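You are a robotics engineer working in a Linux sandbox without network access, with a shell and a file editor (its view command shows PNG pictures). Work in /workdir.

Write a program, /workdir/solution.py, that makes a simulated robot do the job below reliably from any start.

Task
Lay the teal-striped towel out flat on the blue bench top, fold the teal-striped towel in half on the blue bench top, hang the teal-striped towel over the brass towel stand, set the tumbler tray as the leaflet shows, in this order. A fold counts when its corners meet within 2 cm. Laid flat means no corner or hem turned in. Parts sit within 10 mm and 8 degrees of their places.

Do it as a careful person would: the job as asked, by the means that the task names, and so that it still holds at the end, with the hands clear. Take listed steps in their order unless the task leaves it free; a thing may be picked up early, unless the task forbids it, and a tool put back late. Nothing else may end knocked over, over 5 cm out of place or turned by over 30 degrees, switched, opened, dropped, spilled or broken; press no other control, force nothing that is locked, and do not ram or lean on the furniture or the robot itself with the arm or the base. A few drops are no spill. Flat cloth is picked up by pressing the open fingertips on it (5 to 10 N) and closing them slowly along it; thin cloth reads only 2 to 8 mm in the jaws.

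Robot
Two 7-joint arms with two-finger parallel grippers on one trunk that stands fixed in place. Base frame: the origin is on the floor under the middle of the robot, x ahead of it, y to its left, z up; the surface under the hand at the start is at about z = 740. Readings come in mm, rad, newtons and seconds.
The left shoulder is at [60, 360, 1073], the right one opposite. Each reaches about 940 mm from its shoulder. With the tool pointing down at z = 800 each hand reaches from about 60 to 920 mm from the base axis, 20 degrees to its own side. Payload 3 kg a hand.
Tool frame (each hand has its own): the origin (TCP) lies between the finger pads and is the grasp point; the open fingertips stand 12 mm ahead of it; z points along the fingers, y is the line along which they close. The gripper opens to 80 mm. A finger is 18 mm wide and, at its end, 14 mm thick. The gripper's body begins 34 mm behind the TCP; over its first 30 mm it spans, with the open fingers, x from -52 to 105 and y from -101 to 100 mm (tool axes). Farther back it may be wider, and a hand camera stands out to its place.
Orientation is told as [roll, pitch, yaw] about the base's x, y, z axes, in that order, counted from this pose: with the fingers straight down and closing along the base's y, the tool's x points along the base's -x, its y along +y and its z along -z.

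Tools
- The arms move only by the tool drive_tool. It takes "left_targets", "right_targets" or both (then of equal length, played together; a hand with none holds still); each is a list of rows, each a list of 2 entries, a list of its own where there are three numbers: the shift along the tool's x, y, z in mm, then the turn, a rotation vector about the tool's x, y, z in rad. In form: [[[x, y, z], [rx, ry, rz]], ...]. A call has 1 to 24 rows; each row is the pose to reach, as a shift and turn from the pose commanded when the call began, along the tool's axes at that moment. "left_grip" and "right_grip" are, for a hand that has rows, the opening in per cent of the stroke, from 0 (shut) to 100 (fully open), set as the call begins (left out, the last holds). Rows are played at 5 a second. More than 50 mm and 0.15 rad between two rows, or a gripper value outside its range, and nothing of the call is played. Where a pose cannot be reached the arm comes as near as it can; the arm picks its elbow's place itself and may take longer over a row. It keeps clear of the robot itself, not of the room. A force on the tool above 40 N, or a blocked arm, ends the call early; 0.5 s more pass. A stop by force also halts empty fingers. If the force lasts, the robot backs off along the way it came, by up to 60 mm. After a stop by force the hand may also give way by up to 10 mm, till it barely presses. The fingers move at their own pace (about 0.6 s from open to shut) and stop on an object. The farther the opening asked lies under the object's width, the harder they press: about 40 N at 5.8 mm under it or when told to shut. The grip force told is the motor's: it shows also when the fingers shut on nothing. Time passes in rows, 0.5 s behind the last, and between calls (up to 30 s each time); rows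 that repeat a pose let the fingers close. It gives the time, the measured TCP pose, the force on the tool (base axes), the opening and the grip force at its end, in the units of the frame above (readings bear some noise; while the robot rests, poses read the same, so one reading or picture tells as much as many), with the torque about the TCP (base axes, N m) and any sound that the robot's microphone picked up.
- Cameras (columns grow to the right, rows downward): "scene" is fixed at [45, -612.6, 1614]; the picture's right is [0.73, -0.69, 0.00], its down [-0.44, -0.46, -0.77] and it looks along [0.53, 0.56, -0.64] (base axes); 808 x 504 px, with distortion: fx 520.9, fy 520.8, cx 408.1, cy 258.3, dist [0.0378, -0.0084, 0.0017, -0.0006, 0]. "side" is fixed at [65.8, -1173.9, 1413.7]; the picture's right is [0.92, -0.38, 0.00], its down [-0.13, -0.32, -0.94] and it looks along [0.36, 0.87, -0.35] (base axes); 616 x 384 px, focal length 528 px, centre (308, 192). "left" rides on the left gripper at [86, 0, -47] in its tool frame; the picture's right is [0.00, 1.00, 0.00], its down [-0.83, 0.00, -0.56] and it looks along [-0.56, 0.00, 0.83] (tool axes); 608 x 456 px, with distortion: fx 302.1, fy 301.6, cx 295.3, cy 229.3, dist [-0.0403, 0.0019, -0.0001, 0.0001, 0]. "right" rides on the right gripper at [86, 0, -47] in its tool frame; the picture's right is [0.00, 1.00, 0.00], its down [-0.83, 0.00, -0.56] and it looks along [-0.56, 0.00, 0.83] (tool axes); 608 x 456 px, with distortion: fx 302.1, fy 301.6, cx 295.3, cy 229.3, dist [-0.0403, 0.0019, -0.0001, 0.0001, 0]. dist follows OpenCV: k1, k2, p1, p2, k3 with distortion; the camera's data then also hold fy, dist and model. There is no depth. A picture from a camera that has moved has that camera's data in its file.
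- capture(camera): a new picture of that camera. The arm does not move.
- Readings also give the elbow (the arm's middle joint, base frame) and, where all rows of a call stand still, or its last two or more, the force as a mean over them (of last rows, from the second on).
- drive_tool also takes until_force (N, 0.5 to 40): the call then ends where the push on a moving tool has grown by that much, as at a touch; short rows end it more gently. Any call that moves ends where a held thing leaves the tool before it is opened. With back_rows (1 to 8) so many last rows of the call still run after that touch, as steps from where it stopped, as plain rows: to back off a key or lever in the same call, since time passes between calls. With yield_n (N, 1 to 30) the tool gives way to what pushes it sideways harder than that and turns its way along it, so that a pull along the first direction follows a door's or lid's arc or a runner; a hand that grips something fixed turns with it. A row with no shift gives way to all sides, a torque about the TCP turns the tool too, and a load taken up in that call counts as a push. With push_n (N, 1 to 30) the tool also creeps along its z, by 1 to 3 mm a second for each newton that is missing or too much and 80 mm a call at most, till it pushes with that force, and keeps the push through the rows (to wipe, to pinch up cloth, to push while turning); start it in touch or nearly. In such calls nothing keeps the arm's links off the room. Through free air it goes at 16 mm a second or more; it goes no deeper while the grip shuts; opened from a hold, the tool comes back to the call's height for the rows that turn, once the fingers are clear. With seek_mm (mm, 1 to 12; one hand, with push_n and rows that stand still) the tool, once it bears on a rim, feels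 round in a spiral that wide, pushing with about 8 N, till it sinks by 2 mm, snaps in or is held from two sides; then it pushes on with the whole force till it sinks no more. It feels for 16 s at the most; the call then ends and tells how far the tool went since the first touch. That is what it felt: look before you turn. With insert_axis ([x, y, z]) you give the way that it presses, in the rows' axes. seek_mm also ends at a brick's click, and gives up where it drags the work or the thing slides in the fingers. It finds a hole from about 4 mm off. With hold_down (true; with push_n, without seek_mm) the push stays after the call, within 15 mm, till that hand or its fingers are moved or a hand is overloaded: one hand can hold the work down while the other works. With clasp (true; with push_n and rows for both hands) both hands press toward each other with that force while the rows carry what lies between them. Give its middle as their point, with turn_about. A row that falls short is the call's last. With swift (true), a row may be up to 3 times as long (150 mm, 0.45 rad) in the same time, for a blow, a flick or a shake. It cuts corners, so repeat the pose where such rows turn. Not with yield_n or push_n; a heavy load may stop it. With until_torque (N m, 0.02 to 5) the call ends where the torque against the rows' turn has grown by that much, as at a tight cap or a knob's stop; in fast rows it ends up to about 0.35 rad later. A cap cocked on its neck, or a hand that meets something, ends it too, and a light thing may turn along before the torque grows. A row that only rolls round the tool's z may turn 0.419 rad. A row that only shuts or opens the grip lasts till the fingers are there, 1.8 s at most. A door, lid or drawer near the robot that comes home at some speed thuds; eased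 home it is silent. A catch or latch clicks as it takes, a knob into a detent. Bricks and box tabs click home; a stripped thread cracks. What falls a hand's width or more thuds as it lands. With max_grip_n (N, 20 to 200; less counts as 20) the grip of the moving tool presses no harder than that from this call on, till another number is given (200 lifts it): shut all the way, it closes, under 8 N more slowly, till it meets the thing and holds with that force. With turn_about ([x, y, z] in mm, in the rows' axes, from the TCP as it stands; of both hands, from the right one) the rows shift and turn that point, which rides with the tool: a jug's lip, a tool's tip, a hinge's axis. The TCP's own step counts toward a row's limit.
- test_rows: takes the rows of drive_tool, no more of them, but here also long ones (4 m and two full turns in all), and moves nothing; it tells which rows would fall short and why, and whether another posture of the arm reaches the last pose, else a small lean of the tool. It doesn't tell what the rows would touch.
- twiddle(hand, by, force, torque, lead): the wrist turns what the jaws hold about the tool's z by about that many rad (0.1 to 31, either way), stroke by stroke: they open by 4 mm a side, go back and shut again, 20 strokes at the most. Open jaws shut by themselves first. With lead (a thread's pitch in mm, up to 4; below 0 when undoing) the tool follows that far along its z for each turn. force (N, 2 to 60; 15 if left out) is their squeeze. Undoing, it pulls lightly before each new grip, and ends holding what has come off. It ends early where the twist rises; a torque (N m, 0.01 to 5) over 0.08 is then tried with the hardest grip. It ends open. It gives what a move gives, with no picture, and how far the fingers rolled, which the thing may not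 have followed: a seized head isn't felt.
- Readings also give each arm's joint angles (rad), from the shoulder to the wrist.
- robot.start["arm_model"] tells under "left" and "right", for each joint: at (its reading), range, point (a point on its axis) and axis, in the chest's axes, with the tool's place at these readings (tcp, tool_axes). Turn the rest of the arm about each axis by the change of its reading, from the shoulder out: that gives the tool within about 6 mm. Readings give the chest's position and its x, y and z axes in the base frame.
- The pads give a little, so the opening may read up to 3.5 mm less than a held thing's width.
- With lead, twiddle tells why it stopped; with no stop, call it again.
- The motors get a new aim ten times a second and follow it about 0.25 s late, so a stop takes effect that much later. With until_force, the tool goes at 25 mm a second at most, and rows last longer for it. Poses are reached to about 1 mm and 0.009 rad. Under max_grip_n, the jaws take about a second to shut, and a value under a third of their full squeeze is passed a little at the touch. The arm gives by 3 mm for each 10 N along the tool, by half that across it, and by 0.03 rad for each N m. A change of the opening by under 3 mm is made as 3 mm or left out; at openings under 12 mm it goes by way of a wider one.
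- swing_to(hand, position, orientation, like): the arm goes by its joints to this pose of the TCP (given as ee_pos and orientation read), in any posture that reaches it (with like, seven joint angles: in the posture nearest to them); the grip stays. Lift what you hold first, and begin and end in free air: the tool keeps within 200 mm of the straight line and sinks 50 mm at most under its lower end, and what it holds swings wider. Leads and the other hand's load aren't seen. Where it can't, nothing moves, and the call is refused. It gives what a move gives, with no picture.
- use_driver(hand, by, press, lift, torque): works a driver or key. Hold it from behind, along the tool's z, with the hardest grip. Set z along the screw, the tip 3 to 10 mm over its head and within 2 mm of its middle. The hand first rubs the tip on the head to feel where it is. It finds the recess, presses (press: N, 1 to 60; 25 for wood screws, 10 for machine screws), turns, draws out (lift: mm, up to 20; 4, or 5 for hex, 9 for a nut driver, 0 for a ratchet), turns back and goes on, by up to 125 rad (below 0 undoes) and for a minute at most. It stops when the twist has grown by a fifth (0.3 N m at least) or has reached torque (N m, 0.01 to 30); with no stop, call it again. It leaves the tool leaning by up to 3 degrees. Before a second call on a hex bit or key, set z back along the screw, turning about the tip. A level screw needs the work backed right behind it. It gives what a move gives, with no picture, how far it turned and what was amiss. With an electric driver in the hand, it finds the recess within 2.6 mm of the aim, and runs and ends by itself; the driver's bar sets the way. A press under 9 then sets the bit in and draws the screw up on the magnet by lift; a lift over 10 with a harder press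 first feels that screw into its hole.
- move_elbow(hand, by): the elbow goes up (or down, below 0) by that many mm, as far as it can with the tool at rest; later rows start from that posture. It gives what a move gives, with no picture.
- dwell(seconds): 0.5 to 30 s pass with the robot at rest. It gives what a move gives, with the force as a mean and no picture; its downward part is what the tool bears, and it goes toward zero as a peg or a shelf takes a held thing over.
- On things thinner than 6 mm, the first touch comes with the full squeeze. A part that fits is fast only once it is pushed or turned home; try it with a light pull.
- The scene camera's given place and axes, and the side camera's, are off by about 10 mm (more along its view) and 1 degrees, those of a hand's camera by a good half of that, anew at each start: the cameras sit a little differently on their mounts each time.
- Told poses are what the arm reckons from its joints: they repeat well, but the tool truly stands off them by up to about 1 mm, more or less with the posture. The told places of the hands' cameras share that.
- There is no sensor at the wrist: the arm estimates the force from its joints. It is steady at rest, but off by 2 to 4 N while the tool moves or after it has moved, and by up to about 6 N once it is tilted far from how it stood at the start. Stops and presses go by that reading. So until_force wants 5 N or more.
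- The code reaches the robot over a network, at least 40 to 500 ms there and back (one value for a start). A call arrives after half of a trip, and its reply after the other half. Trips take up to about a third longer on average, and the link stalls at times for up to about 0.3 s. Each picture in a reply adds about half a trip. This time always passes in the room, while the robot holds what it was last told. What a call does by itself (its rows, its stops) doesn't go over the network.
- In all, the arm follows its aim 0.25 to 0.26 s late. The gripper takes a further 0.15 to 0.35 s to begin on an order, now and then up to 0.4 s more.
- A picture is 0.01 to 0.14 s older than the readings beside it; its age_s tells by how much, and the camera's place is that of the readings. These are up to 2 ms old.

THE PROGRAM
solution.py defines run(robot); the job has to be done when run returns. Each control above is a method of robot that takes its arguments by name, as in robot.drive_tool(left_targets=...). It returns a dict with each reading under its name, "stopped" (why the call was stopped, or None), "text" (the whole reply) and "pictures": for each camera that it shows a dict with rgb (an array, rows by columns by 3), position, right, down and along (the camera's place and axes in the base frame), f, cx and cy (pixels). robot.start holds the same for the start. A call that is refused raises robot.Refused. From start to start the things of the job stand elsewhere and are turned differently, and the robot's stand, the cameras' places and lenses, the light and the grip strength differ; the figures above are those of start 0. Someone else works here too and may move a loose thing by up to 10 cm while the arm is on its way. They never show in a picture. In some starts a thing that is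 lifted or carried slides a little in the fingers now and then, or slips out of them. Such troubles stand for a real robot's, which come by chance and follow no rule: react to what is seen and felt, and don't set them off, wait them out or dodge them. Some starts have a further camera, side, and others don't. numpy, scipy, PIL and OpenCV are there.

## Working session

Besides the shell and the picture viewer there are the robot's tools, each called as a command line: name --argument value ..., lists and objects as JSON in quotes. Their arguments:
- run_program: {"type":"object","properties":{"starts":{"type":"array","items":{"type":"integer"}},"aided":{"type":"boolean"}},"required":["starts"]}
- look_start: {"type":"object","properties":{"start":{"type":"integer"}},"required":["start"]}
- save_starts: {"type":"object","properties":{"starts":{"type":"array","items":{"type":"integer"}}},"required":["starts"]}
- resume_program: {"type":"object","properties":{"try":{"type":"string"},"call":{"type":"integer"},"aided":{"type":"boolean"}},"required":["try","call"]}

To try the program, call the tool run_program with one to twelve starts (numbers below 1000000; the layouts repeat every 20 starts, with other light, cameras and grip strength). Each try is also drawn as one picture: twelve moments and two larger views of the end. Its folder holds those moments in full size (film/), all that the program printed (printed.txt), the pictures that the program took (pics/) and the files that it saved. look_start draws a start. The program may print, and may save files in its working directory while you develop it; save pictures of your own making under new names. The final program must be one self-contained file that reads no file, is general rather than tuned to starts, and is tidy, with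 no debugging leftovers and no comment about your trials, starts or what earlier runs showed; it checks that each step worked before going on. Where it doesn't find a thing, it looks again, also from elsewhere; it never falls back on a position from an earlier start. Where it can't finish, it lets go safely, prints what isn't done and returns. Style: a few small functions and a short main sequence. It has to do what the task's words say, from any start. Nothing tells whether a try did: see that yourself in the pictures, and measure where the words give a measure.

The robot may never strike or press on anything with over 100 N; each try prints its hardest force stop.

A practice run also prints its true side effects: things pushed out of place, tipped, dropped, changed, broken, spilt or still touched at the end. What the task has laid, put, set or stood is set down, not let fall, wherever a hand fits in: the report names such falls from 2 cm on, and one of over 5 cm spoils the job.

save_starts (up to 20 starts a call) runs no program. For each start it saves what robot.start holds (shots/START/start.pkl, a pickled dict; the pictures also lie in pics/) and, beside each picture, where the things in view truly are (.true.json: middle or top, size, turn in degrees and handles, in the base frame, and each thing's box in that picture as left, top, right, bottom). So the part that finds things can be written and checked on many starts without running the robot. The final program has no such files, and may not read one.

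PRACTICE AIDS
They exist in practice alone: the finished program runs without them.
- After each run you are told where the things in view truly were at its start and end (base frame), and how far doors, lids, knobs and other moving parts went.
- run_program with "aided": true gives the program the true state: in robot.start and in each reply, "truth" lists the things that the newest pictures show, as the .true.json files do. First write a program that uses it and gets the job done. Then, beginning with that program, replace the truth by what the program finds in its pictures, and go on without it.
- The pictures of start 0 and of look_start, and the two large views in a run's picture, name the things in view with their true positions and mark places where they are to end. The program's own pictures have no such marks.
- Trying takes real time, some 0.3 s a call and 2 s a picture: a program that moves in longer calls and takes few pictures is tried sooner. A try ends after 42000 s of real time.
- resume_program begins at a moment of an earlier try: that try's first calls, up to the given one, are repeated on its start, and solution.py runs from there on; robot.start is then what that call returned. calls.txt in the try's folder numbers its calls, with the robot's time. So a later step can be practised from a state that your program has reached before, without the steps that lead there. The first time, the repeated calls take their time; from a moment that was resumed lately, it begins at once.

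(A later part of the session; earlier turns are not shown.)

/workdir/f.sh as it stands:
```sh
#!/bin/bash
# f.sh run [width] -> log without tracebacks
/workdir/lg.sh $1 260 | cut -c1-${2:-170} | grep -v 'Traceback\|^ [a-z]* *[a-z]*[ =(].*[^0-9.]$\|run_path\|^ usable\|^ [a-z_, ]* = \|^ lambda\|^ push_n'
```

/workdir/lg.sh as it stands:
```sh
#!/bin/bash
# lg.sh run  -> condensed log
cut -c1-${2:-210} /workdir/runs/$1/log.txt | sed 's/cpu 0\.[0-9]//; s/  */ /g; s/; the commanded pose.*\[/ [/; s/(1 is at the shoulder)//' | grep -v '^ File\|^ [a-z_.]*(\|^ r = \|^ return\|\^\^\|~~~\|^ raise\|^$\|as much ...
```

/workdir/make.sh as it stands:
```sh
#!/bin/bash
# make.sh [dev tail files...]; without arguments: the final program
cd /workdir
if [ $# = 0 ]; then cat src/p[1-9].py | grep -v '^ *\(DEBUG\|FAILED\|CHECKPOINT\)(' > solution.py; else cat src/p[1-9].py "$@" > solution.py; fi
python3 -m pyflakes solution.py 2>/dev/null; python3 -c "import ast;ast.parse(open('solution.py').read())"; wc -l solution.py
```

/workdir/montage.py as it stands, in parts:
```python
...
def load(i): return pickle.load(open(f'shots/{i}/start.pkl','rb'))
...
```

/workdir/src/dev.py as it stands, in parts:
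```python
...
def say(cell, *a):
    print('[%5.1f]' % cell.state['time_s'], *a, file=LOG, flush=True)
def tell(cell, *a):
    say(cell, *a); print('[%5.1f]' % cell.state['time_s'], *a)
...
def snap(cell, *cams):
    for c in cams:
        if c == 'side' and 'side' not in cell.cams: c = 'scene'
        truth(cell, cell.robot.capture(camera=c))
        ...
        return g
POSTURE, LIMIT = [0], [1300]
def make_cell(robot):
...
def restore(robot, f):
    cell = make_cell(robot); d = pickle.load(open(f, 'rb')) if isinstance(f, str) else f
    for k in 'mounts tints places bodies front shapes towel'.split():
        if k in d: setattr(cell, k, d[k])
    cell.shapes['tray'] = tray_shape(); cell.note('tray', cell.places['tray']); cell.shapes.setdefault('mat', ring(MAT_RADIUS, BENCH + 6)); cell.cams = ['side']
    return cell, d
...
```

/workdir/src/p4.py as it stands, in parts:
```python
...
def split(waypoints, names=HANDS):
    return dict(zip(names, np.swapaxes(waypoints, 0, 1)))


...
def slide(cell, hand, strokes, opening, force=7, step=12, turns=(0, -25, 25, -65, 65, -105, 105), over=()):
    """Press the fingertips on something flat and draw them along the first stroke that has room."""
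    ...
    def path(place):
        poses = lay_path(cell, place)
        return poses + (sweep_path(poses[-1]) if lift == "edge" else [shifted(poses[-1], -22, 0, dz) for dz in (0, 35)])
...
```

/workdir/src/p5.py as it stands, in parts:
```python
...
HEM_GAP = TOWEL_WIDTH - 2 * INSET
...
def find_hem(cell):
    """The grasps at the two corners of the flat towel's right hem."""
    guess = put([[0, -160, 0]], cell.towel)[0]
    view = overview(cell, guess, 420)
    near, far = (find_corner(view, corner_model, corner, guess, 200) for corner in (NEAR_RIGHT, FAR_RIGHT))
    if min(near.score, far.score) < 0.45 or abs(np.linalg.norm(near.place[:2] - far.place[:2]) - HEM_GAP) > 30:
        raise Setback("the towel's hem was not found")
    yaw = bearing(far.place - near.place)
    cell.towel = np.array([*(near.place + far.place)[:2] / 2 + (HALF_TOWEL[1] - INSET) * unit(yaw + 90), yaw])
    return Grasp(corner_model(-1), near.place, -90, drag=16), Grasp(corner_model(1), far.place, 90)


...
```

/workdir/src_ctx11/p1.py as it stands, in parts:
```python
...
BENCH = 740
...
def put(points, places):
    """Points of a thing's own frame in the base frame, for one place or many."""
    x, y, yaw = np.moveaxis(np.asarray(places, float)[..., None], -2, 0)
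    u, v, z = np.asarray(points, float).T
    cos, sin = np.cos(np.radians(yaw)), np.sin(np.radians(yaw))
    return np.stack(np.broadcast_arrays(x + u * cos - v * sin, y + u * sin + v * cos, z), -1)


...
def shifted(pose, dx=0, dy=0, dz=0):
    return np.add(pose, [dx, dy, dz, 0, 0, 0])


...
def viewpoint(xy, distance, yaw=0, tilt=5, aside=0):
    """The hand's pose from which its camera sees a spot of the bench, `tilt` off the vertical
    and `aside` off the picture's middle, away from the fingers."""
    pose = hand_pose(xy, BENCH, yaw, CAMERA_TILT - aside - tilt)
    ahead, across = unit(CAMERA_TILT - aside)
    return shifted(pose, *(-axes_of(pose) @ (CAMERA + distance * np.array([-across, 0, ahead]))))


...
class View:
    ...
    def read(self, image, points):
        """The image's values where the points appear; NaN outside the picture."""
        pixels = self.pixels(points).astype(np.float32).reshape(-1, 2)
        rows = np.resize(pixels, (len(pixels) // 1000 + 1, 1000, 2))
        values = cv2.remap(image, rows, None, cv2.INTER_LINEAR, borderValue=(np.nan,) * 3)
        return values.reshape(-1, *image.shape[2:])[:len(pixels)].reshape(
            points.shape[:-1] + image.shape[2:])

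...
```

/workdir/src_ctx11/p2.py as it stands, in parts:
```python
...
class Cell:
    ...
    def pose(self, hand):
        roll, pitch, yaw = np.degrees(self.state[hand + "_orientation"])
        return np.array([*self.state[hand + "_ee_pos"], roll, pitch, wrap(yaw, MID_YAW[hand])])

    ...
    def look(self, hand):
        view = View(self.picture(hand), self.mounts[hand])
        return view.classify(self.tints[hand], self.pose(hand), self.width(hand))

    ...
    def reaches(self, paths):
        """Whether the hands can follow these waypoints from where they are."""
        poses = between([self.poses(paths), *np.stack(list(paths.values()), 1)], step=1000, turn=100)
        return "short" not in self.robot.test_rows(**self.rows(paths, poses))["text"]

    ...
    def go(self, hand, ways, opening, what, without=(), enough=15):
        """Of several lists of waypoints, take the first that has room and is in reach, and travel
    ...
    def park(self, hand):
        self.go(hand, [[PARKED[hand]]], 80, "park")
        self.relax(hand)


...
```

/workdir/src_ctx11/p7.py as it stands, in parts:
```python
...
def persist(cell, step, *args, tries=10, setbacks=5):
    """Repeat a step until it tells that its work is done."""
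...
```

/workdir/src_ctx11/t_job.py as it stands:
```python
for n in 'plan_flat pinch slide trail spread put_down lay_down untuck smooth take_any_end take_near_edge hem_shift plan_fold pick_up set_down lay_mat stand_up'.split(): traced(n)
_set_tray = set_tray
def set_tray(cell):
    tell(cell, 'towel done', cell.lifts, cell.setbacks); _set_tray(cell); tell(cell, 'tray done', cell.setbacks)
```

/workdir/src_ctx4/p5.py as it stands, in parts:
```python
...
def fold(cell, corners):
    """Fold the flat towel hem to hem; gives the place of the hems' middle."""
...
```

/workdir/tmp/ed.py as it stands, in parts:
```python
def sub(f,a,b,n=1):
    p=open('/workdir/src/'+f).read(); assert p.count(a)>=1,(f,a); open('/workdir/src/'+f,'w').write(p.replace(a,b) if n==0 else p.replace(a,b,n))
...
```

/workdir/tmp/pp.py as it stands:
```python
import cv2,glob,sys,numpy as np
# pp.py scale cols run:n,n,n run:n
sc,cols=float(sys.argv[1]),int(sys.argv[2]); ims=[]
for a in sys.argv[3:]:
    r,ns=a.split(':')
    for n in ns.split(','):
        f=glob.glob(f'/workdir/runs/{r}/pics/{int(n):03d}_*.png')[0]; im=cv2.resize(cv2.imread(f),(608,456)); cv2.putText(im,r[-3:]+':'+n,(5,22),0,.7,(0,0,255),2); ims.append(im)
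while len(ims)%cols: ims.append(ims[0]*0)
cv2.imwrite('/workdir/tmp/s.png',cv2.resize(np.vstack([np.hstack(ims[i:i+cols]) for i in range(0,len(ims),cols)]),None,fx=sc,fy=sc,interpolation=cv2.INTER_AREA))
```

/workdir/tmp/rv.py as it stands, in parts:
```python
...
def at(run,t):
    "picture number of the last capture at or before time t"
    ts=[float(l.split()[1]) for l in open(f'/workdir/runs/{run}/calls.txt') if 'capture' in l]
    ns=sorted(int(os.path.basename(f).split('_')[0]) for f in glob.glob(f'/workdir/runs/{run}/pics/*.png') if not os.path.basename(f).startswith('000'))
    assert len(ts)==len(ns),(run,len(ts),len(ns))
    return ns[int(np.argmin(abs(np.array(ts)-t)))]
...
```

```bash
cd /workdir && ./f.sh 084_start701 150 | grep -v "locate\|posture\| edge -\?1 "; python3 - <<'E'
exec(open('/workdir/tmp/ed.py').read())
import pickle
d=pickle.load(open('/workdir/runs/081_start703/fold.pkl','rb')); print(d['places']['stand'], d['towel'], d['front'])
E
cat > src/t.py <<'E'
def run(robot):
    global RIGHT_ROLL
    cell, d = restore(robot, '/workdir/runs/081_start703/fold.pkl'); cell.state = dict(robot.start)
    global hang_path
    _hp = hang_path
    def hang_path(cell, lean):
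        global RIGHT_ROLL
        for RIGHT_ROLL in (35, 45, 55, 65, 75):
            p = _hp(cell, lean)
            if cell.reaches(split(p)): break
        tell(cell, 'roll', lean, RIGHT_ROLL)
        return p
    persist(cell, hang_step, tries=1)
    snap(cell, 'side')
E
./make.sh src/dev.py src/t.py; cat src/layouts.py; python3 - <<'E'
import pickle,glob
for f in sorted(glob.glob('/workdir/runs/081*/fold.pkl')):
    d=pickle.load(open(f,'rb')); print(f[-17:-9], d['places']['stand'].round(), d['front'])
E
```

```text
[503.0] flat [0.89, 0.87, 0.89, 0.93] [ 41. 127. 68. 127.] [ 385. 359. 385. -84. 595. 305. 509. -126.]
[568.6] missed right [559. -23. 756. 0. -0. 101.] [559. -23. 101.]
[610.9] flat [0.81, 0.93, 0.86, 0.88] [9. 9. 9. 4.] [388. 332. 426. -99. 636. 356. 680. -84.]
[610.9] blunt [2. 6. 3. 2.]
[627.5] flat [0.86, 0.94, 0.85, 0.87] [7. 6. 7. 6.] [402. 349. 426. -92. 652. 367. 678. -75.]
[627.5] blunt [2. 6. 3. 2.]
[627.5] flat
[ 7.09394178e+02  4.09394178e+02 -1.62072861e-01] [495.57200542 120.70068496  -0.87811134] 464
1775 solution.py
LAYOUTS={0: {'front': 266, 'leaf': [[657.3, 15.4, -2.0], 217], 'stand': [507.5, 410.8, -1.1], 'tray': [405.7, -219.2, 97.6], 'rack': [556.8, -202.6, -4.2], 'green': [538.5, -311.6, 0.0], 'brown': [702.0, -356.0, 0.0]}, 1: {'front': 364, 'leaf': [[798.6, -119.4, -0.5], 212], 'stand': [609.2, 411.0, -0.4], 'tray': [478.6, -162.1, 84.7], 'rack': [718.3, -201.9, 20.0], 'green': [738.4, -303.4, 0.0], 'brown': [655.6, -332.2, 0.0]}, 2: {'front': 316, 'leaf': [[756.2, -27.0, 1.0], 210], 'stand': [559.2, 359.7, -0.2], 'tray': [424.0, -335.4, 80.0], 'rack': [686.3, -341.6, -0.5], 'green': [564.6, -385.0, 0.0], 'brown': [660.6, -439.6, 0.0]}, 3: {'front': 464, 'leaf': [[926.1, -35.0, -5.5], 215], 'stand': [709.7, 410.3, -0.2], 'tray':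 [546.8, -312.3, 84.7], 'rack': [828.6, -218.2, -18.3], 'green': [675.3, -286.8, 0.0], 'brown': [716.4, -383.2, 0.0]}, 4: {'front': 314, 'leaf': [[791.8, -42.9, 0.5], 220], 'stand': [559.7, 459.0, 0.3], 'tray': [429.4, -274.8, 83.6], 'rack': [601.0, -227.5, 19.0], 'green': [561.6, -377.0, 0.0], 'brown': [699.0, -377.9, 0.0]}, 5: {'front': 218, 'leaf': [[607.7, -170.1, 5.0], 222], 'stand': [457.0, 260.1, -0.6], 'tray': [321.4, -376.5, 85.3], 'rack': [450.0, -353.2, 29.3], 'green': [350.6, -560.5, 0.0], 'brown': [624.9, -445.4, 0.0]}, 6: {'front': 214, 'leaf': [[611.0, -103.8, -14.0], 225], 'stand': [457.7, 261.9, -0.6], 'tray': [328.5, -586.2, 68.7], 'rack': [395.6, -346.1, -18.3], 'green': [464.7, -537.3, 0.0], 'brown': [640.8, -543.0, 0.0]}, 7: {'front': 266, 'leaf': [[711.1, -55.2, 10.5], 217], 'stand': [506.9, 359.7, -0.6], 'tray': [391.2, -383.2, 99.1], 'rack': [595.6, -273.5, 19.0], 'green': [521.7, -414.5, 0.0], 'brown': [711.1, -422.6, 0.0]}, 8: {'front': 216, 'leaf': [[633.0, -167.3, -5.5], 221], 'stand': [456.0, 361.1, -1.1], 'tray': [333.7, -438.9, 73.9], 'rack': [527.4, -282.7, -30.3], 'green': [466.2, -458.1, 0.0], 'brown': [600.7, -479.7, 0.0]}, 9: {'front': 216, 'leaf': [[615.2, -30.9, -0.5], 220], 'stand': [463.3, 460.2, 1.7], 'tray': [304.7, -293.5, 83.7], 'rack': [523.9, -101.5, -27.4], 'green': [437.8, -308.0, 0.0], 'brown': [630.9, -360.2, 0.0]}, 10: {'front': 216, 'leaf': [[672.5, -264.6, -6.5], 222], 'stand': [460.6, 261.7, -0.2], 'tray': [309.0, -568.0, 105.3], 'rack': [530.6, -371.5, 6.9], 'green': [522.0, -462.7, 0.0], 'brown': [567.5, -574.7, 0.0]}, 11: {'front': 216, 'leaf': [[650.9, -144.0, 9.0], 221], 'stand': [456.7, 460.8, -1.5], 'tray': [307.0, -230.4, 87.7], 'rack': [485.3, -128.8, 23.0], 'green': [518.2, -254.8, 0.0], 'brown': [500.6, -357.3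, 0.0]}, 12: {'front': 316, 'leaf': [[663.2, -85.0, 4.0], 223], 'stand': [558.9, 460.3, -0.5], 'tray': [407.1, -258.2, 84.7], 'rack': [552.2, -162.3, -23.3], 'green': [589.2, -266.6, 0.0], 'brown': [685.4, -383.1, 0.0]}, 13: {'front': 368, 'leaf': [[805.0, -57.7, -11.5], 229], 'stand': [609.3, 410.7, -0.4], 'tray': [468.4, -295.9, 55.3], 'rack': [628.1, -200.0, 0.0], 'green': [650.8, -302.2, 0.0], 'brown': [692.1, -407.1, 0.0]}, 14: {'front': 366, 'leaf': [[784.3, 0.9, 7.0], 217], 'stand': [608.6, 409.6, -0.3], 'tray': [455.0, -319.1, 102.9], 'rack': [675.7, -244.0, 21.9], 'green': [611.9, -421.0, 0.0], 'brown': [726.1, -402.9, 0.0]}, 15: {'front': 316, 'leaf': [[715.5, -224.3, 0.0], 207], 'stand': [557.3, 360.0, -0.2], 'tray': [423.7, -277.2, 102.0], 'rack': [623.1, -314.1, -8.3], 'green': [563.7, -488.3, 0.0], 'brown': [659.4, -411.0, 0.0]}, 16: {'front': 266, 'leaf': [[705.4, 26.6, -11.0], 224], 'stand': [508.0, 410.7, -0.6], 'tray': [382.0, -366.3, 73.0], 'rack': [594.6, -194.8, -18.8], 'green': [632.1, -310.3, 0.0], 'brown': [585.0, -423.5, 0.0]}, 17: {'front': 316, 'leaf': [[716.3, 39.6, -11.5], 221], 'stand': [560.8, 456.2, 1.2], 'tray': [427.7, -151.7, 69.6], 'rack': [573.2, -201.1, -2.0], 'green': [477.3, -335.2, 0.0], 'brown': [734.6, -372.5, 0.0]}, 18: {'front': 266, 'leaf': [[685.5, -53.9, -18.0], 217], 'stand': [506.8, 411.2, -0.9], 'tray': [386.3, -281.0, 78.5], 'rack': [551.4, -215.4, -12.3], 'green': [519.2, -350.0, 0.0], 'brown': [625.6, -417.0, 0.0]}, 19: {'front': 216, 'leaf': [[657.7, -309.8, -5.5], 218], 'stand': [457.1, 310.5, -0.9], 'tray': [342.1, -442.4, 94.7], 'rack': [483.1, -307.1, -1.5], 'green': [451.1, -444.3, 0.0], 'brown': [586.3, -483.3, 0.0]}}
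def layout(cell,s):
    d=LAYOUTS[s]; cell.front=d['front']; cell.shapes['leaflet']=leaflet_shape(d['leaf'][1]); cell.note('leaflet',np.array(d['leaf'][0]))
    for n in THINGS: cell.note(n,np.array(d[n]))
import re
def why(robot,cell,wps):
    poses=[np.array([cell.pose(h) for h in HANDS])]+list(wps)
    rows={h+'_targets':rows_from(cell.pose(h),np.array(wps)[:,i]) for i,h in enumerate(HANDS)}
    try: t=robot.test_rows(**rows)['text']
    except robot.Refused as e: return 'REF '+str(e)[:80]
    if 'short' not in t: return 'ok'
    return t
def short(t):
    if t=='ok': return t
    m=re.findall(r'(left|right) hand would fall short: row ([\d]+)[^(]*\(row \d+: ([^;]*); short by ([\d.]+) mm and ([\d.]+)',t)
    return '|'.join('%s%s %s %d/%.1f'%(a[0][0],a[1],a[2].replace('the arm would meet the','').replace('at its end','').replace('(1 is at the shoulder)','').replace('joint ','j').strip()[:12],float(a[3]),float(a[4])) for a in m) or t[:200]
start700 [508. 410.  -1.] 264
start702 [560. 360.  -0.] 316
start703 [709. 409.  -0.] 464
start704 [560. 459.   0.] 318
start705 [458. 261.  -0.] 216
start706 [459. 261.  -1.] 218
start707 [508. 361.  -1.] 266
start708 [458. 361.  -1.] 216
start709 [465. 457.   2.] 216
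start710 [458. 262.  -1.] 216
start711 [459. 459.   0.] 216
```

```bash
cd /workdir && grep CHECKPOINT runs/081_start700/log.txt; awk '$2>151 && $2<153.5' runs/081_start700/calls.txt; sed -i 's/081_start703/081_start700/; s/snap(cell, .side.)$/cell.park("left"); snap(cell, "side", "scene")/' src/t.py; ./make.sh src/dev.py src/t.py
```

```text
[  9.3] CHECKPOINT survey
[ 74.1] CHECKPOINT flat
[152.0] CHECKPOINT fold
[212.5] CHECKPOINT hang
96 152.0 s swing_to
97 152.1 s capture
98 152.4 s capture
99 152.6 s test_rows
1775 solution.py
```

resume_program --try "081_start700" --call 96

```text
start 700: the program ran to its end; ended at 217 s after 40 calls; force stops 0; side effects: none; picture: runs/085_start700/film.png
truly, at the start (base frame, mm): 
truly, at the end (base frame, mm): 
[180.0] roll 32 35
[180.0] roll 42 35
[180.0] roll 24 35
```

```bash
cd /workdir && cat >> src/dev.py <<'E'
def look_hem(cell):
    S = cell.places['stand']
    ways = [[shifted(viewpoint(S[:2], d, yaw, tilt), dz=120)] for tilt in (70, 60, 50) for d in (290, 260) for yaw in (-90, -70, -55)]
    try: cell.go('left', ways, 0, 'x', enough=30)
    except Setback as e: return say(cell, 'no hem look', e)
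    v = cell.look('left')
    up, across = np.meshgrid(np.arange(240, 30, -.5), np.arange(190, -190, -.5), indexing='ij')
    P = put(np.column_stack([across.ravel(), 0 * up.ravel() + 15, BENCH + up.ravel()]), S).reshape(*up.shape, 3)
    cv2.imwrite('hem.png', np.nan_to_num(v.read(v.rgb.astype('f4'), P)).astype('u1')[..., ::-1])
    say(cell, 'hem look', cell.pose('left')); cell.park('left')
E
cat > src/t.py <<'E'
def run(robot):
    cell, d = restore(robot, '/workdir/runs/081_start700/fold.pkl'); cell.state = dict(robot.start)
    look_hem(cell)
E
./make.sh src/dev.py src/t.py; tail -3 runs/085_start700/calls.txt;  awk '$2>211 && $2<213.5' runs/081_start700/calls.txt
```

```text
1774 solution.py
134 216.9 s drive_tool
135 217.0 s capture
136 217.3 s capture
129 212.5 s drive_tool
130 212.7 s capture
131 213.0 s capture
132 213.2 s test_rows
```

resume_program --try "085_start700" --call 134

```text
start 700: the program ran to its end; ended at 225 s after 5 calls; force stops 0; side effects: none; picture: runs/086_start700/film.png
truly, at the start (base frame, mm): 
truly, at the end (base frame, mm):
```

resume_program --try "081_start700" --call 129

```text
start 700: the program ran to its end; ended at 221 s after 5 calls; force stops 0; side effects: none; picture: runs/087_start700/film.png
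truly, at the start (base frame, mm): 
truly, at the end (base frame, mm):
```

```bash
cd /workdir && cat > tmp/hem.py <<'E'
import cv2,glob,sys,numpy as np
ims=[]
for p in sys.argv[2:]:
    for f in sorted(glob.glob(f'/workdir/runs/{p}/hem.png')):
        im=cv2.imread(f); cv2.putText(im,f.split('/')[-2],(3,18),0,.6,(0,0,255),2)
        for r in range(0,420,20): cv2.line(im,(30,r),(50,r),(0,0,255),1); cv2.line(im,(720,r),(740,r),(0,0,255),1)
        ims.append(im)
c=2 if len(ims)<7 else 3
while len(ims)%c: ims.append(ims[0]*0)
s=float(sys.argv[1])
cv2.imwrite('/workdir/tmp/s.png',cv2.resize(np.vstack([np.hstack(ims[i:i+c]) for i in range(0,len(ims),c)]),None,fx=s,fy=s,interpolation=cv2.INTER_AREA))
E
python3 tmp/hem.py 1 '08[67]*'; tail -n 3 runs/08[67]*/log.txt
```

```text
==> runs/086_start700/log.txt <==
[220.6] hem look [509. 586. 971.   0. -36. -90.]

==> runs/087_start700/log.txt <==
[217.4] hem look [508. 584. 972.   0. -36. -90.]
```

View /workdir/tmp/s.png

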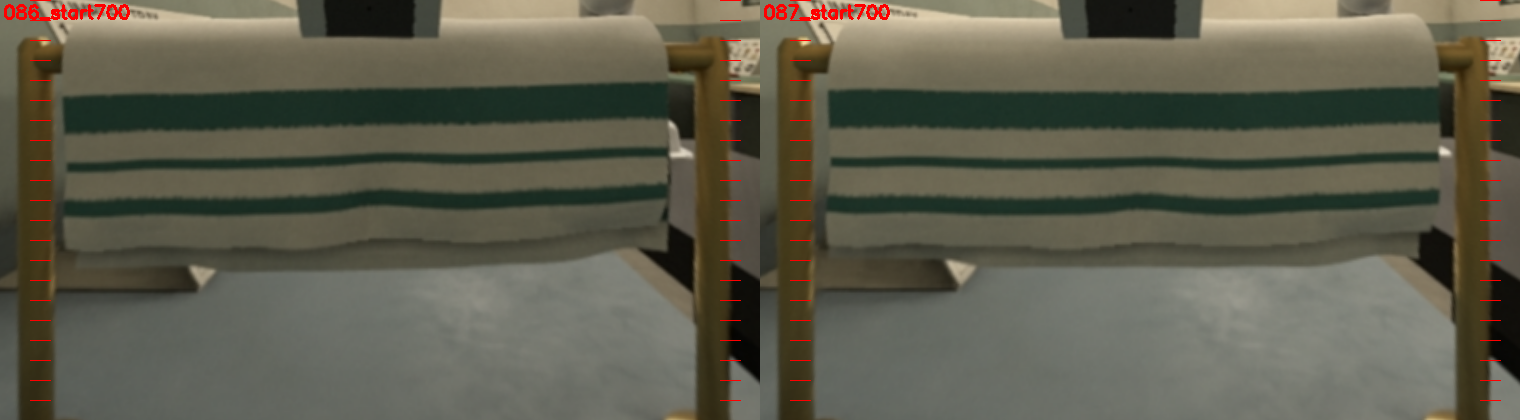

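```bash
cd /workdir
grep -B12 -A6 "hem was not found" runs/081_start707/log.txt | grep -v posture | cut -c1-190 | head -40; echo; ./f.sh 081_start708 220 | grep -v "locate\| edge -\?1 " | grep -B6 -A6 "blocked" | head -40; grep -h SETBACK runs/081*/log.txt | cut -c1-220 | grep -v "^\[ *[2-9][0-9][0-9].*701"
```

```text
    locate teal [ 446.  131. -102.] 240 -> [585.5 253.9 -89.7] 0.85
    locate teal [446. -69.  78.] 240 -> [ 584.4 -185.6   88.8] 0.80
[ 89.4] flat [0.93, 0.93, 0.85, 0.8] [9. 9. 2. 9.] [ 329.  246.  335. -190.  585.  254.  584. -186.]
[ 89.4] blunt [4. 7. 6. 3.]
[ 89.4] CHECKPOINT flat
    locate teal [ 459. -229.   78.] 200 -> [ 334.8 -187.8   94.3] 0.91
    locate teal [ 459. -229.   78.] 200 -> [ 583.8 -185.    90.4] 0.78
[ 92.5] hem_shift [-27.  60.] L [ 429. -129. 1086.    0.    9.    0.] 0.0 R [ 419. -450. 1120.    0.   -0.   33.] 79.9 cpu 0.2
[103.7] slide left  L [431. -15. 853.   0.   1. -65.] 69.8 R [ 420. -450. 1120.    0.   -0.   33.] 79.9 cpu 0.1
    locate teal [ 432. -166.   78.] 200 -> [ 329.4 -146.3  100.1] 0.52
    locate teal [ 432. -166.   78.] 200 -> [ 329.1 -146.3  100.5] 0.52
    locate teal [ 432. -166.   78.] 200 -> [ 556.3 -131.9   86.9] 0.83
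[107.4] SETBACK the towel's hem was not found fold_step>find_hem
[107.4] Traceback (most recent call last):
  File "solution.py", line 1625, in persist
    if step(cell, *args):
       ~~~~^^^^^^^^^^^^^
  File "solution.py", line 1322, in fold_step
    near, far = find_hem(cell)
                ~~~~~~~~^^^^^^
  File "solution.py", line 1209, in find_hem
    raise Setback("the towel's hem was not found")
<run_path>.Setback: the towel's hem was not found

[110.7] lay_down  L [ 401.  -66. 1086.   -0.    9.   -0.] 0.0 R [ 420. -450. 1121.    0.   -0.   33.] 79.9 cpu 0.0
    locate teal [ 432. -166.   78.] 200 -> [ 329.1 -146.1  100.1] 0.93
    locate teal [ 432. -166.   78.] 200 -> [ 558.1 -132.4   88.5] 0.89
[112.8] hem_shift  L [ 443.  -66. 1087.    0.   16.   -0.] 0.0 R [ 420. -450. 1120.   -0.    0.   33.] 79.9 cpu 0.2
    locate teal [ 329. -146.  100.] 30 -> [ 330.7 -144.6  102.2] 0.95

[210.3] spread L [322. 256. 772. 0. 25. -90.] 3.9 R [ 323. -184. 773. 0. 2. 90.] 4.6 
[222.0] flat [0.69, 0.57, 0.75, 0.78] [ 98. 86. 173. 173.] [ 335. 277. 320. -186. 539. 177. 523. -89.]
[222.0] plan_flat edge [416. 41. 0.] L [ 430. 35. 1136. 0. 16. 0.] 0.0 R [ 420. -449. 1121. -0. -0. 33.] 79.6 
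[237.2] pinch left L [ 538. 174. 756. 0. 0. -119.] 4.6 R [ 421. -449. 1120. -0. -0. 33.] 79.6 
[256.3] pinch right L [ 538. 174. 756. 0. 0. -119.] 4.6 R [ 327. -179. 758. 0. -0. 48.] 7.1 
[270.1] spread L [313. 259. 772. 0. 27. -90.] 4.4 R [ 315. -177. 773. -1. 3. 90.] 6.4 
 [276.7] stop/sound: stopped in row 2 (left hand): the arm was blocked (arm near the robot's body) []
[276.7] SETBACK stopped in row 2 (left hand): the arm was blocked (arm near the robot's body); the commanded pose is now the measured on flat_step>lay_anew>sweep_off>move
[280.8] lay_down L [272. 254. 782. 0. 27. -90.] 43.5 R [ 272. -170. 781. -0. 4. 90.] 43.7 
 [283.5] stop/sound: stopped in row 1 (left hand): the arm was blocked (arm near the robot's body) []
 [291.2] posture driv right [ 420. -450. 1120.] [ 0. -0. 33.] off -172 [0.6, -0.8, -0.7, 2.5, -0.5, 1.4, -0.4]
 [295.6] posture driv left [ 324. 40. 1126.] [0. 2. 0.] off -131 [0.0, -0.6, 0.7, 2.3, 0.4, 1.3, 0.5]
[296.8] flat [0.84, 0.79, 0.75, 0.8] [31. 36. 5. 36.] [ 255. 253. 239. -180. 513. 253. 461. -179.]
[296.8] blunt [1. 3. 2. 8.]
[310.9] slide right L [ 324. 40. 1126. 0. 2. 0.] 0.0 R [ 515. -153. 852. 0. 15. 65.] 0.0 
[310.9] smooth right L [ 324. 40. 1126. 0. 2. 0.] 0.0 R [ 515. -153. 852. 0. 15. 65.] 0.0 
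[281.9] SETBACK stopped in row 6 (right hand): the held thing left the tool; the commanded pose is now the measured one flat_step>lay_anew>spread>carry>move
[576.0] SETBACK the fingers did not catch the towel flat_step>lay_anew>pinch_loose>pinch
[696.1] SETBACK the fingers did not catch the towel flat_step>lay_anew>take_diagonal>take_lowest_corner>pinch_loose>pinch
[809.2] SETBACK the fingers did not catch the towel flat_step>lay_anew>pinch_loose>pinch
[1041.7] SETBACK the hands hold too short a piece of the towel flat_step>lay_anew>spread
[1062.8] SETBACK the hands hold too short a piece of the towel towel_steps>persist
[107.4] SETBACK the towel's hem was not found fold_step>find_hem
[ 60.4] SETBACK stopped in row 15 (left hand): the held thing left the tool; the commanded pose is now the measured one flat_step>lay_anew>spread>carry>move
[276.7] SETBACK stopped in row 2 (left hand): the arm was blocked (arm near the robot's body); the commanded pose is now the measured on flat_step>lay_anew>sweep_off>move
[ 64.8] SETBACK stopped in row 19 (left hand): the held thing left the tool; the commanded pose is now the measured one flat_step>lay_anew>spread>carry>move
```

```bash
cd /workdir && python3 - <<'E'
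exec(open('/workdir/tmp/rv.py').read())
a=at('081_start707',106.5); b=at('081_start708',277); print(a,b)
import subprocess
print([os.path.basename(f) for f in sorted(glob.glob('/workdir/runs/081_start708/pics/*.png')) if abs(int(os.path.basename(f)[:3])-b)<6])
print([os.path.basename(f) for f in sorted(glob.glob('/workdir/runs/081_start707/pics/*.png')) if abs(int(os.path.basename(f)[:3])-a)<6])
E
awk '$2>268 && $2<292' runs/081_start708/calls.txt; grep -rh "blocked" runs/0[4-8]*/log.txt | grep stop/sound | cut -c1-140 | sed -E 's/.*hand\): //' | sort | uniq -c; grep -c "blocked" runs/0[5-8]*/log.txt | grep -v ":0"
```

```text
91 182
['182_side.png', '183_left.png', '184_right.png']
['091_left.png', '092_side.png', '093_left.png', '095_right.png']
144 270.1 s drive_tool
145 272.7 s drive_tool
146 275.5 s drive_tool
147 276.7 s drive_tool
148 277.0 s capture
149 277.4 s capture
150 277.9 s capture
151 280.8 s dwell
152 282.6 s drive_tool
153 283.5 s drive_tool
154 285.3 s drive_tool
155 287.5 s drive_tool
156 287.8 s test_rows
157 291.2 s drive_tool
158 291.6 s test_rows
      7 the arm was blocked (arm near the robot's body); the commanded pose is now the measure
runs/050_start216/log.txt:1
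runs/060_start409/log.txt:3
runs/081_start708/log.txt:4
```

```bash
cd /workdir && python3 tmp/pp.py 1 2 081_start707:91,93 081_start708:182,183; grep -h -A3 "stop/sound.*blocked" runs/050_start216/log.txt runs/060_start409/log.txt | cut -c1-250
```

```text
    [164.2] stop/sound: stopped in row 1 (left hand): the arm was blocked (arm near the robot's body); the commanded pose is now the measured one []
--
    [760.4] stop/sound: stopped in row 1 (left hand): the arm was blocked (arm near the robot's body); the commanded pose is now the measured one []
[760.4] SETBACK stopped in row 1 (left hand): the arm was blocked (arm near the robot's body); the commanded pose is now the measured on flat_step>take_diagonal>put_down>release>move
[760.4] Traceback (most recent call last):
  File "solution.py", line 1541, in persist
```

View /workdir/tmp/s.png

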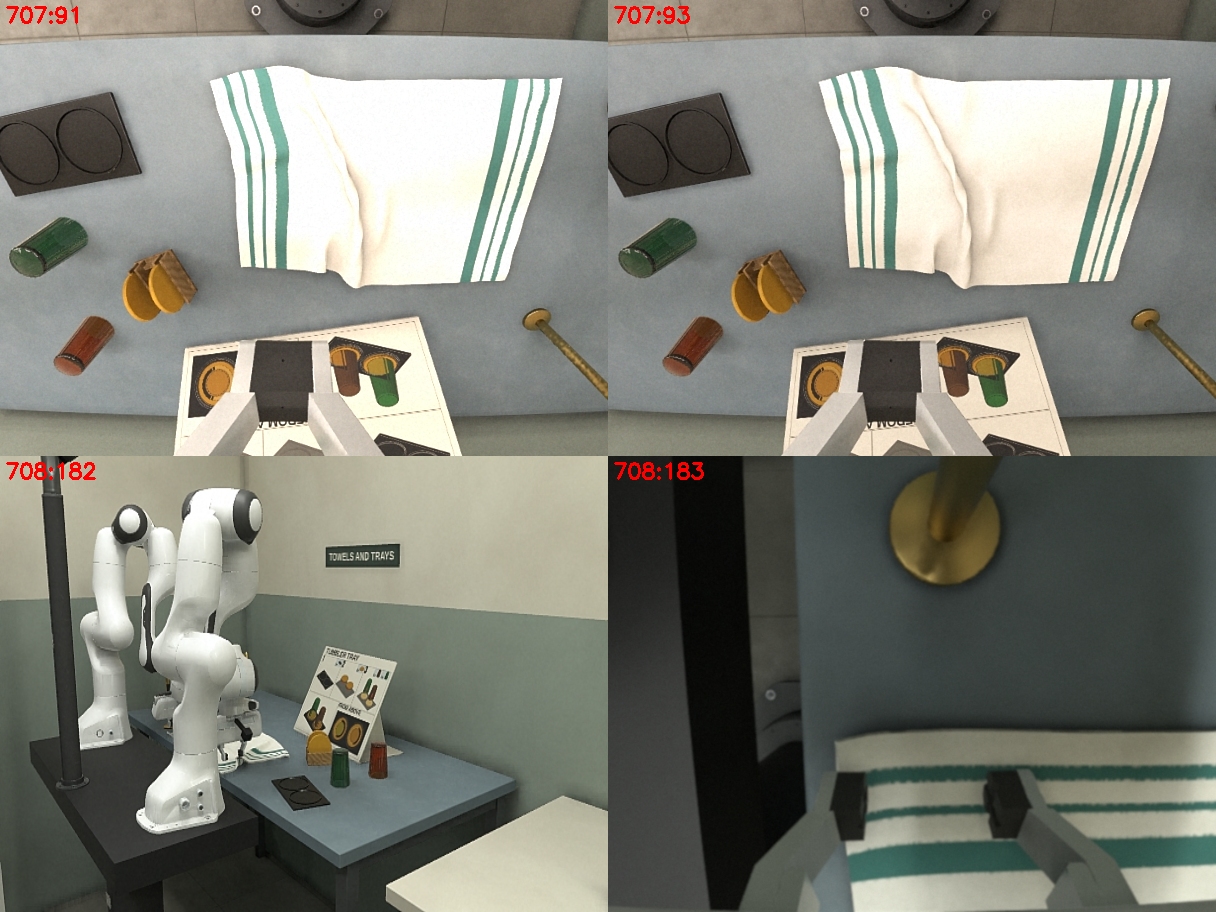

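```bash
cd /workdir && python3 - <<'E'
exec(open('/workdir/tmp/ed.py').read())
sub('p5.py','- HEM_GAP) > 30:','- HEM_GAP) > 45:')
sub('dev.py','[0], [1300]','[0], [1500]')
E
./make.sh src/dev.py src/t_job.py; cp solution.py tmp/sol_088.py
```

```text
1775 solution.py
```

run_program --starts '[712,713,714,715,716,717,718,719,720,721,729,731]'

```text
start 712: the program ran to its end; ended at 580 s after 337 calls; force stops 0; side effects: none; picture: runs/088_start712/film.png
truly, at the start (base frame, mm): 
truly, at the end (base frame, mm): teal-striped towel middle [567.0, 460.0, 913.0], its own corners [[703.0, 480.0, 859.0], [417.0, 482.0, 879.0], [418.0, 473.0, 854.0], [712.0, 472.0, 848.0]], 13% lying open; blue bench top top [665.0, 70.0, 740.0], turned -90.0 degrees; tumbler tray middle [406.0, -258.0, 744.0], turned -95.0 degrees; round mat middle [402.0, -307.0, 749.0], turned 115.0 degrees; tooth glass middle [413.0, -210.0, 795.0], turned -112.0 degrees; round mat middle [412.0, -213.0, 749.0], turned 115.0 degrees; tooth glass middle [403.0, -304.0, 795.0], turned -124.0 degrees
[ 93.2] SETBACK the fingers did not catch the towel flat_step>lay_anew>take_near_edge>pinch
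[375.7] towel done ['corners'] 1
[573.2] tray done 1
The job is done.

start 713: the program ran to its end; ended at 383 s after 253 calls; force stops 0; side effects: none; picture: runs/088_start713/film.png
truly, at the start (base frame, mm): 
truly, at the end (base frame, mm): teal-striped towel middle [612.0, 411.0, 913.0], its own corners [[751.0, 434.0, 859.0], [466.0, 429.0, 873.0], [467.0, 425.0, 850.0], [761.0, 427.0, 849.0]], 13% lying open; blue bench top top [715.0, 20.0, 740.0], turned -90.0 degrees; tumbler tray middle [467.0, -296.0, 744.0], turned -125.0 degrees; round mat middle [440.0, -336.0, 749.0], turned 115.0 degrees; tooth glass middle [495.0, -257.0, 795.0], turned -90.0 degrees; round mat middle [494.0, -259.0, 749.0], turned 116.0 degrees; tooth glass middle [442.0, -333.0, 795.0], turned -67.0 degrees
[222.9] towel done ['corners'] 0
[370.0] tray done 0
The job is done.

start 714: the program ran to its end; ended at 530 s after 315 calls; force stops 0; side effects: none; picture: runs/088_start714/film.png
truly, at the start (base frame, mm): 
truly, at the end (base frame, mm): teal-striped towel middle [608.0, 409.0, 913.0], its own corners [[753.0, 434.0, 872.0], [458.0, 428.0, 882.0], [461.0, 424.0, 859.0], [755.0, 425.0, 860.0]], 13% lying open; blue bench top top [715.0, 20.0, 740.0], turned -90.0 degrees; tumbler tray middle [455.0, -320.0, 744.0], turned 103.0 degrees; round mat middle [463.0, -368.0, 749.0], turned 116.0 degrees; tooth glass middle [443.0, -273.0, 796.0], turned -80.0 degrees; round mat middle [443.0, -277.0, 750.0], turned 117.0 degrees; tooth glass middle [464.0, -365.0, 795.0], turned -83.0 degrees
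[112.9] SETBACK the fingers did not catch the towel flat_step>lay_anew>take_near_edge>pinch_loose>pinch
[340.7] towel done ['corners'] 1
[523.3] tray done 1
The job is done.

start 715: the program ran to its end; ended at 411 s after 305 calls; force stops 0; side effects: none; picture: runs/088_start715/film.png
truly, at the start (base frame, mm): 
truly, at the end (base frame, mm): teal-striped towel middle [563.0, 360.0, 913.0], its own corners [[702.0, 380.0, 862.0], [415.0, 380.0, 874.0], [419.0, 376.0, 852.0], [712.0, 374.0, 851.0]], 12% lying open; blue bench top top [665.0, -30.0, 740.0], turned -90.0 degrees; tumbler tray middle [424.0, -278.0, 744.0], turned -78.0 degrees; round mat middle [433.0, -326.0, 749.0], turned 115.0 degrees; tooth glass middle [413.0, -232.0, 796.0], turned -115.0 degrees; round mat middle [418.0, -231.0, 751.0], turned 117.0 degrees; tooth glass middle [433.0, -325.0, 795.0], turned -69.0 degrees; coaster rack middle [625.0, -315.0, 757.0], turned -98.0 degrees
[223.3] towel done ['corners'] 0
[333.4] SETBACK the fingers missed the brown glass_step>pick_up
[405.2] tray done 1
The job is done.

start 716: the program ran to its end; ended at 412 s after 277 calls; force stops 0; side effects: none; picture: runs/088_start716/film.png
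truly, at the start (base frame, mm): 
truly, at the end (base frame, mm): teal-striped towel middle [509.0, 411.0, 913.0], its own corners [[655.0, 435.0, 863.0], [364.0, 427.0, 867.0], [361.0, 423.0, 854.0], [654.0, 425.0, 852.0]], 13% lying open; blue bench top top [615.0, 20.0, 740.0], turned -90.0 degrees; tumbler tray middle [382.0, -366.0, 744.0], turned -107.0 degrees; round mat middle [368.0, -414.0, 749.0], turned 115.0 degrees; tooth glass middle [396.0, -322.0, 795.0], turned -61.0 degrees; round mat middle [396.0, -323.0, 749.0], turned 117.0 degrees; tooth glass middle [369.0, -412.0, 795.0], turned -98.0 degrees
[254.2] towel done ['corners'] 0
[400.9] tray done 0
The job is done.

start 717: the program ran to its end; ended at 363 s after 258 calls; force stops 0; side effects: none; picture: runs/088_start717/film.png
truly, at the start (base frame, mm): 
truly, at the end (base frame, mm): teal-striped towel middle [561.0, 460.0, 913.0], its own corners [[701.0, 483.0, 863.0], [411.0, 479.0, 878.0], [413.0, 475.0, 855.0], [707.0, 475.0, 851.0]], 13% lying open; blue bench top top [665.0, 70.0, 740.0], turned -90.0 degrees; tumbler tray middle [428.0, -151.0, 744.0], turned -110.0 degrees; round mat middle [413.0, -197.0, 749.0], turned -55.0 degrees; tooth glass middle [448.0, -104.0, 795.0], turned -64.0 degrees; round mat middle [444.0, -106.0, 749.0], turned -55.0 degrees; tooth glass middle [413.0, -192.0, 795.0], turned -92.0 degrees
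[217.4] towel done ['corners'] 0
[357.1] tray done 0
The job is done.

start 718: the program ran to its end; ended at 444 s after 254 calls; force stops 0; side effects: none; picture: runs/088_start718/film.png
truly, at the start (base frame, mm): 
truly, at the end (base frame, mm): teal-striped towel middle [513.0, 411.0, 913.0], its own corners [[654.0, 432.0, 859.0], [367.0, 425.0, 864.0], [371.0, 422.0, 841.0], [663.0, 424.0, 850.0]], 13% lying open; blue bench top top [615.0, 20.0, 740.0], turned -90.0 degrees; tumbler tray middle [385.0, -281.0, 744.0], turned -102.0 degrees; round mat middle [376.0, -330.0, 749.0], turned 117.0 degrees; tooth glass middle [398.0, -235.0, 795.0], turned -53.0 degrees; round mat middle [394.0, -235.0, 749.0], turned -56.0 degrees; tooth glass middle [378.0, -326.0, 795.0], turned -80.0 degrees
[257.3] towel done ['corners'] 0
[437.1] tray done 0
The job is done.

start 719: the program ran to its end; ended at 432 s after 280 calls; force stops 0; side effects: none; picture: runs/088_start719/film.png
truly, at the start (base frame, mm): 
truly, at the end (base frame, mm): teal-striped towel middle [458.0, 311.0, 912.0], its own corners [[604.0, 334.0, 856.0], [314.0, 327.0, 863.0], [316.0, 323.0, 841.0], [608.0, 329.0, 849.0]], 13% lying open; blue bench top top [565.0, -80.0, 740.0], turned -90.0 degrees; tumbler tray middle [343.0, -443.0, 744.0], turned -85.0 degrees; round mat middle [349.0, -492.0, 749.0], turned 116.0 degrees; tooth glass middle [342.0, -394.0, 795.0], turned -97.0 degrees; round mat middle [339.0, -396.0, 749.0], turned 100.0 degrees; tooth glass middle [348.0, -488.0, 795.0], turned -63.0 degrees; coaster rack middle [485.0, -308.0, 757.0], turned -91.0 degrees
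[239.6] towel done ['corners'] 0
[426.5] tray done 0
The job is done.

start 720: the program ran to its end; ended at 441 s after 272 calls; force stops 0; side effects: none; picture: runs/088_start720/film.png
truly, at the start (base frame, mm): 
truly, at the end (base frame, mm): teal-striped towel middle [514.0, 411.0, 913.0], its own corners [[658.0, 435.0, 860.0], [369.0, 428.0, 870.0], [370.0, 425.0, 848.0], [658.0, 432.0, 851.0]], 13% lying open; blue bench top top [615.0, 20.0, 740.0], turned -90.0 degrees; tumbler tray middle [405.0, -219.0, 744.0], turned -82.0 degrees; round mat middle [410.0, -265.0, 749.0], turned -55.0 degrees; tooth glass middle [400.0, -172.0, 795.0], turned -113.0 degrees; round mat middle [400.0, -174.0, 749.0], turned 116.0 degrees; tooth glass middle [412.0, -266.0, 795.0], turned -63.0 degrees
[285.5] towel done ['corners'] 0
[434.1] tray done 0
The job is done.

start 721: the program ran to its end; ended at 482 s after 292 calls; force stops 0; side effects: none; picture: runs/088_start721/film.png
truly, at the start (base frame, mm): 
truly, at the end (base frame, mm): teal-striped towel middle [608.0, 411.0, 913.0], its own corners [[749.0, 432.0, 855.0], [459.0, 428.0, 872.0], [456.0, 423.0, 854.0], [750.0, 424.0, 846.0]], 13% lying open; blue bench top top [715.0, 20.0, 740.0], turned -90.0 degrees; tumbler tray middle [479.0, -163.0, 744.0], turned 85.0 degrees; round mat middle [475.0, -211.0, 749.0], turned 116.0 degrees; tooth glass middle [483.0, -115.0, 795.0], turned -70.0 degrees; round mat middle [483.0, -117.0, 749.0], turned 117.0 degrees; tooth glass middle [476.0, -208.0, 795.0], turned -68.0 degrees
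[324.3] towel done ['corners'] 0
[474.6] tray done 0
The job is done.

start 729: the program ran to its end; ended at 424 s after 265 calls; force stops 0; side effects: none; picture: runs/088_start729/film.png
truly, at the start (base frame, mm): 
truly, at the end (base frame, mm): teal-striped towel middle [459.0, 460.0, 913.0], its own corners [[605.0, 483.0, 866.0], [312.0, 479.0, 873.0], [316.0, 476.0, 850.0], [607.0, 471.0, 856.0]], 14% lying open; blue bench top top [565.0, 70.0, 740.0], turned -90.0 degrees; tumbler tray middle [301.0, -295.0, 744.0], turned -96.0 degrees; round mat middle [297.0, -343.0, 749.0], turned 116.0 degrees; tooth glass middle [308.0, -245.0, 795.0], turned -69.0 degrees; round mat middle [305.0, -246.0, 749.0], turned -56.0 degrees; tooth glass middle [298.0, -340.0, 795.0], turned -119.0 degrees
[245.5] towel done ['corners'] 0
[417.6] tray done 0
The job is done.

start 731: the program ran to its end; ended at 376 s after 257 calls; force stops 0; side effects: none; picture: runs/088_start731/film.png
truly, at the start (base frame, mm): 
truly, at the end (base frame, mm): teal-striped towel middle [465.0, 460.0, 913.0], its own corners [[608.0, 479.0, 866.0], [320.0, 478.0, 874.0], [320.0, 473.0, 852.0], [615.0, 472.0, 853.0]], 12% lying open; blue bench top top [565.0, 70.0, 740.0], turned -90.0 degrees; tumbler tray middle [305.0, -231.0, 744.0], turned 88.0 degrees; round mat middle [302.0, -280.0, 749.0], turned 115.0 degrees; tooth glass middle [305.0, -183.0, 795.0], turned -86.0 degrees; round mat middle [307.0, -185.0, 749.0], turned 117.0 degrees; tooth glass middle [303.0, -277.0, 795.0], turned -180.0 degrees
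[221.6] towel done ['corners'] 0
[370.8] tray done 0
The job is done.
```

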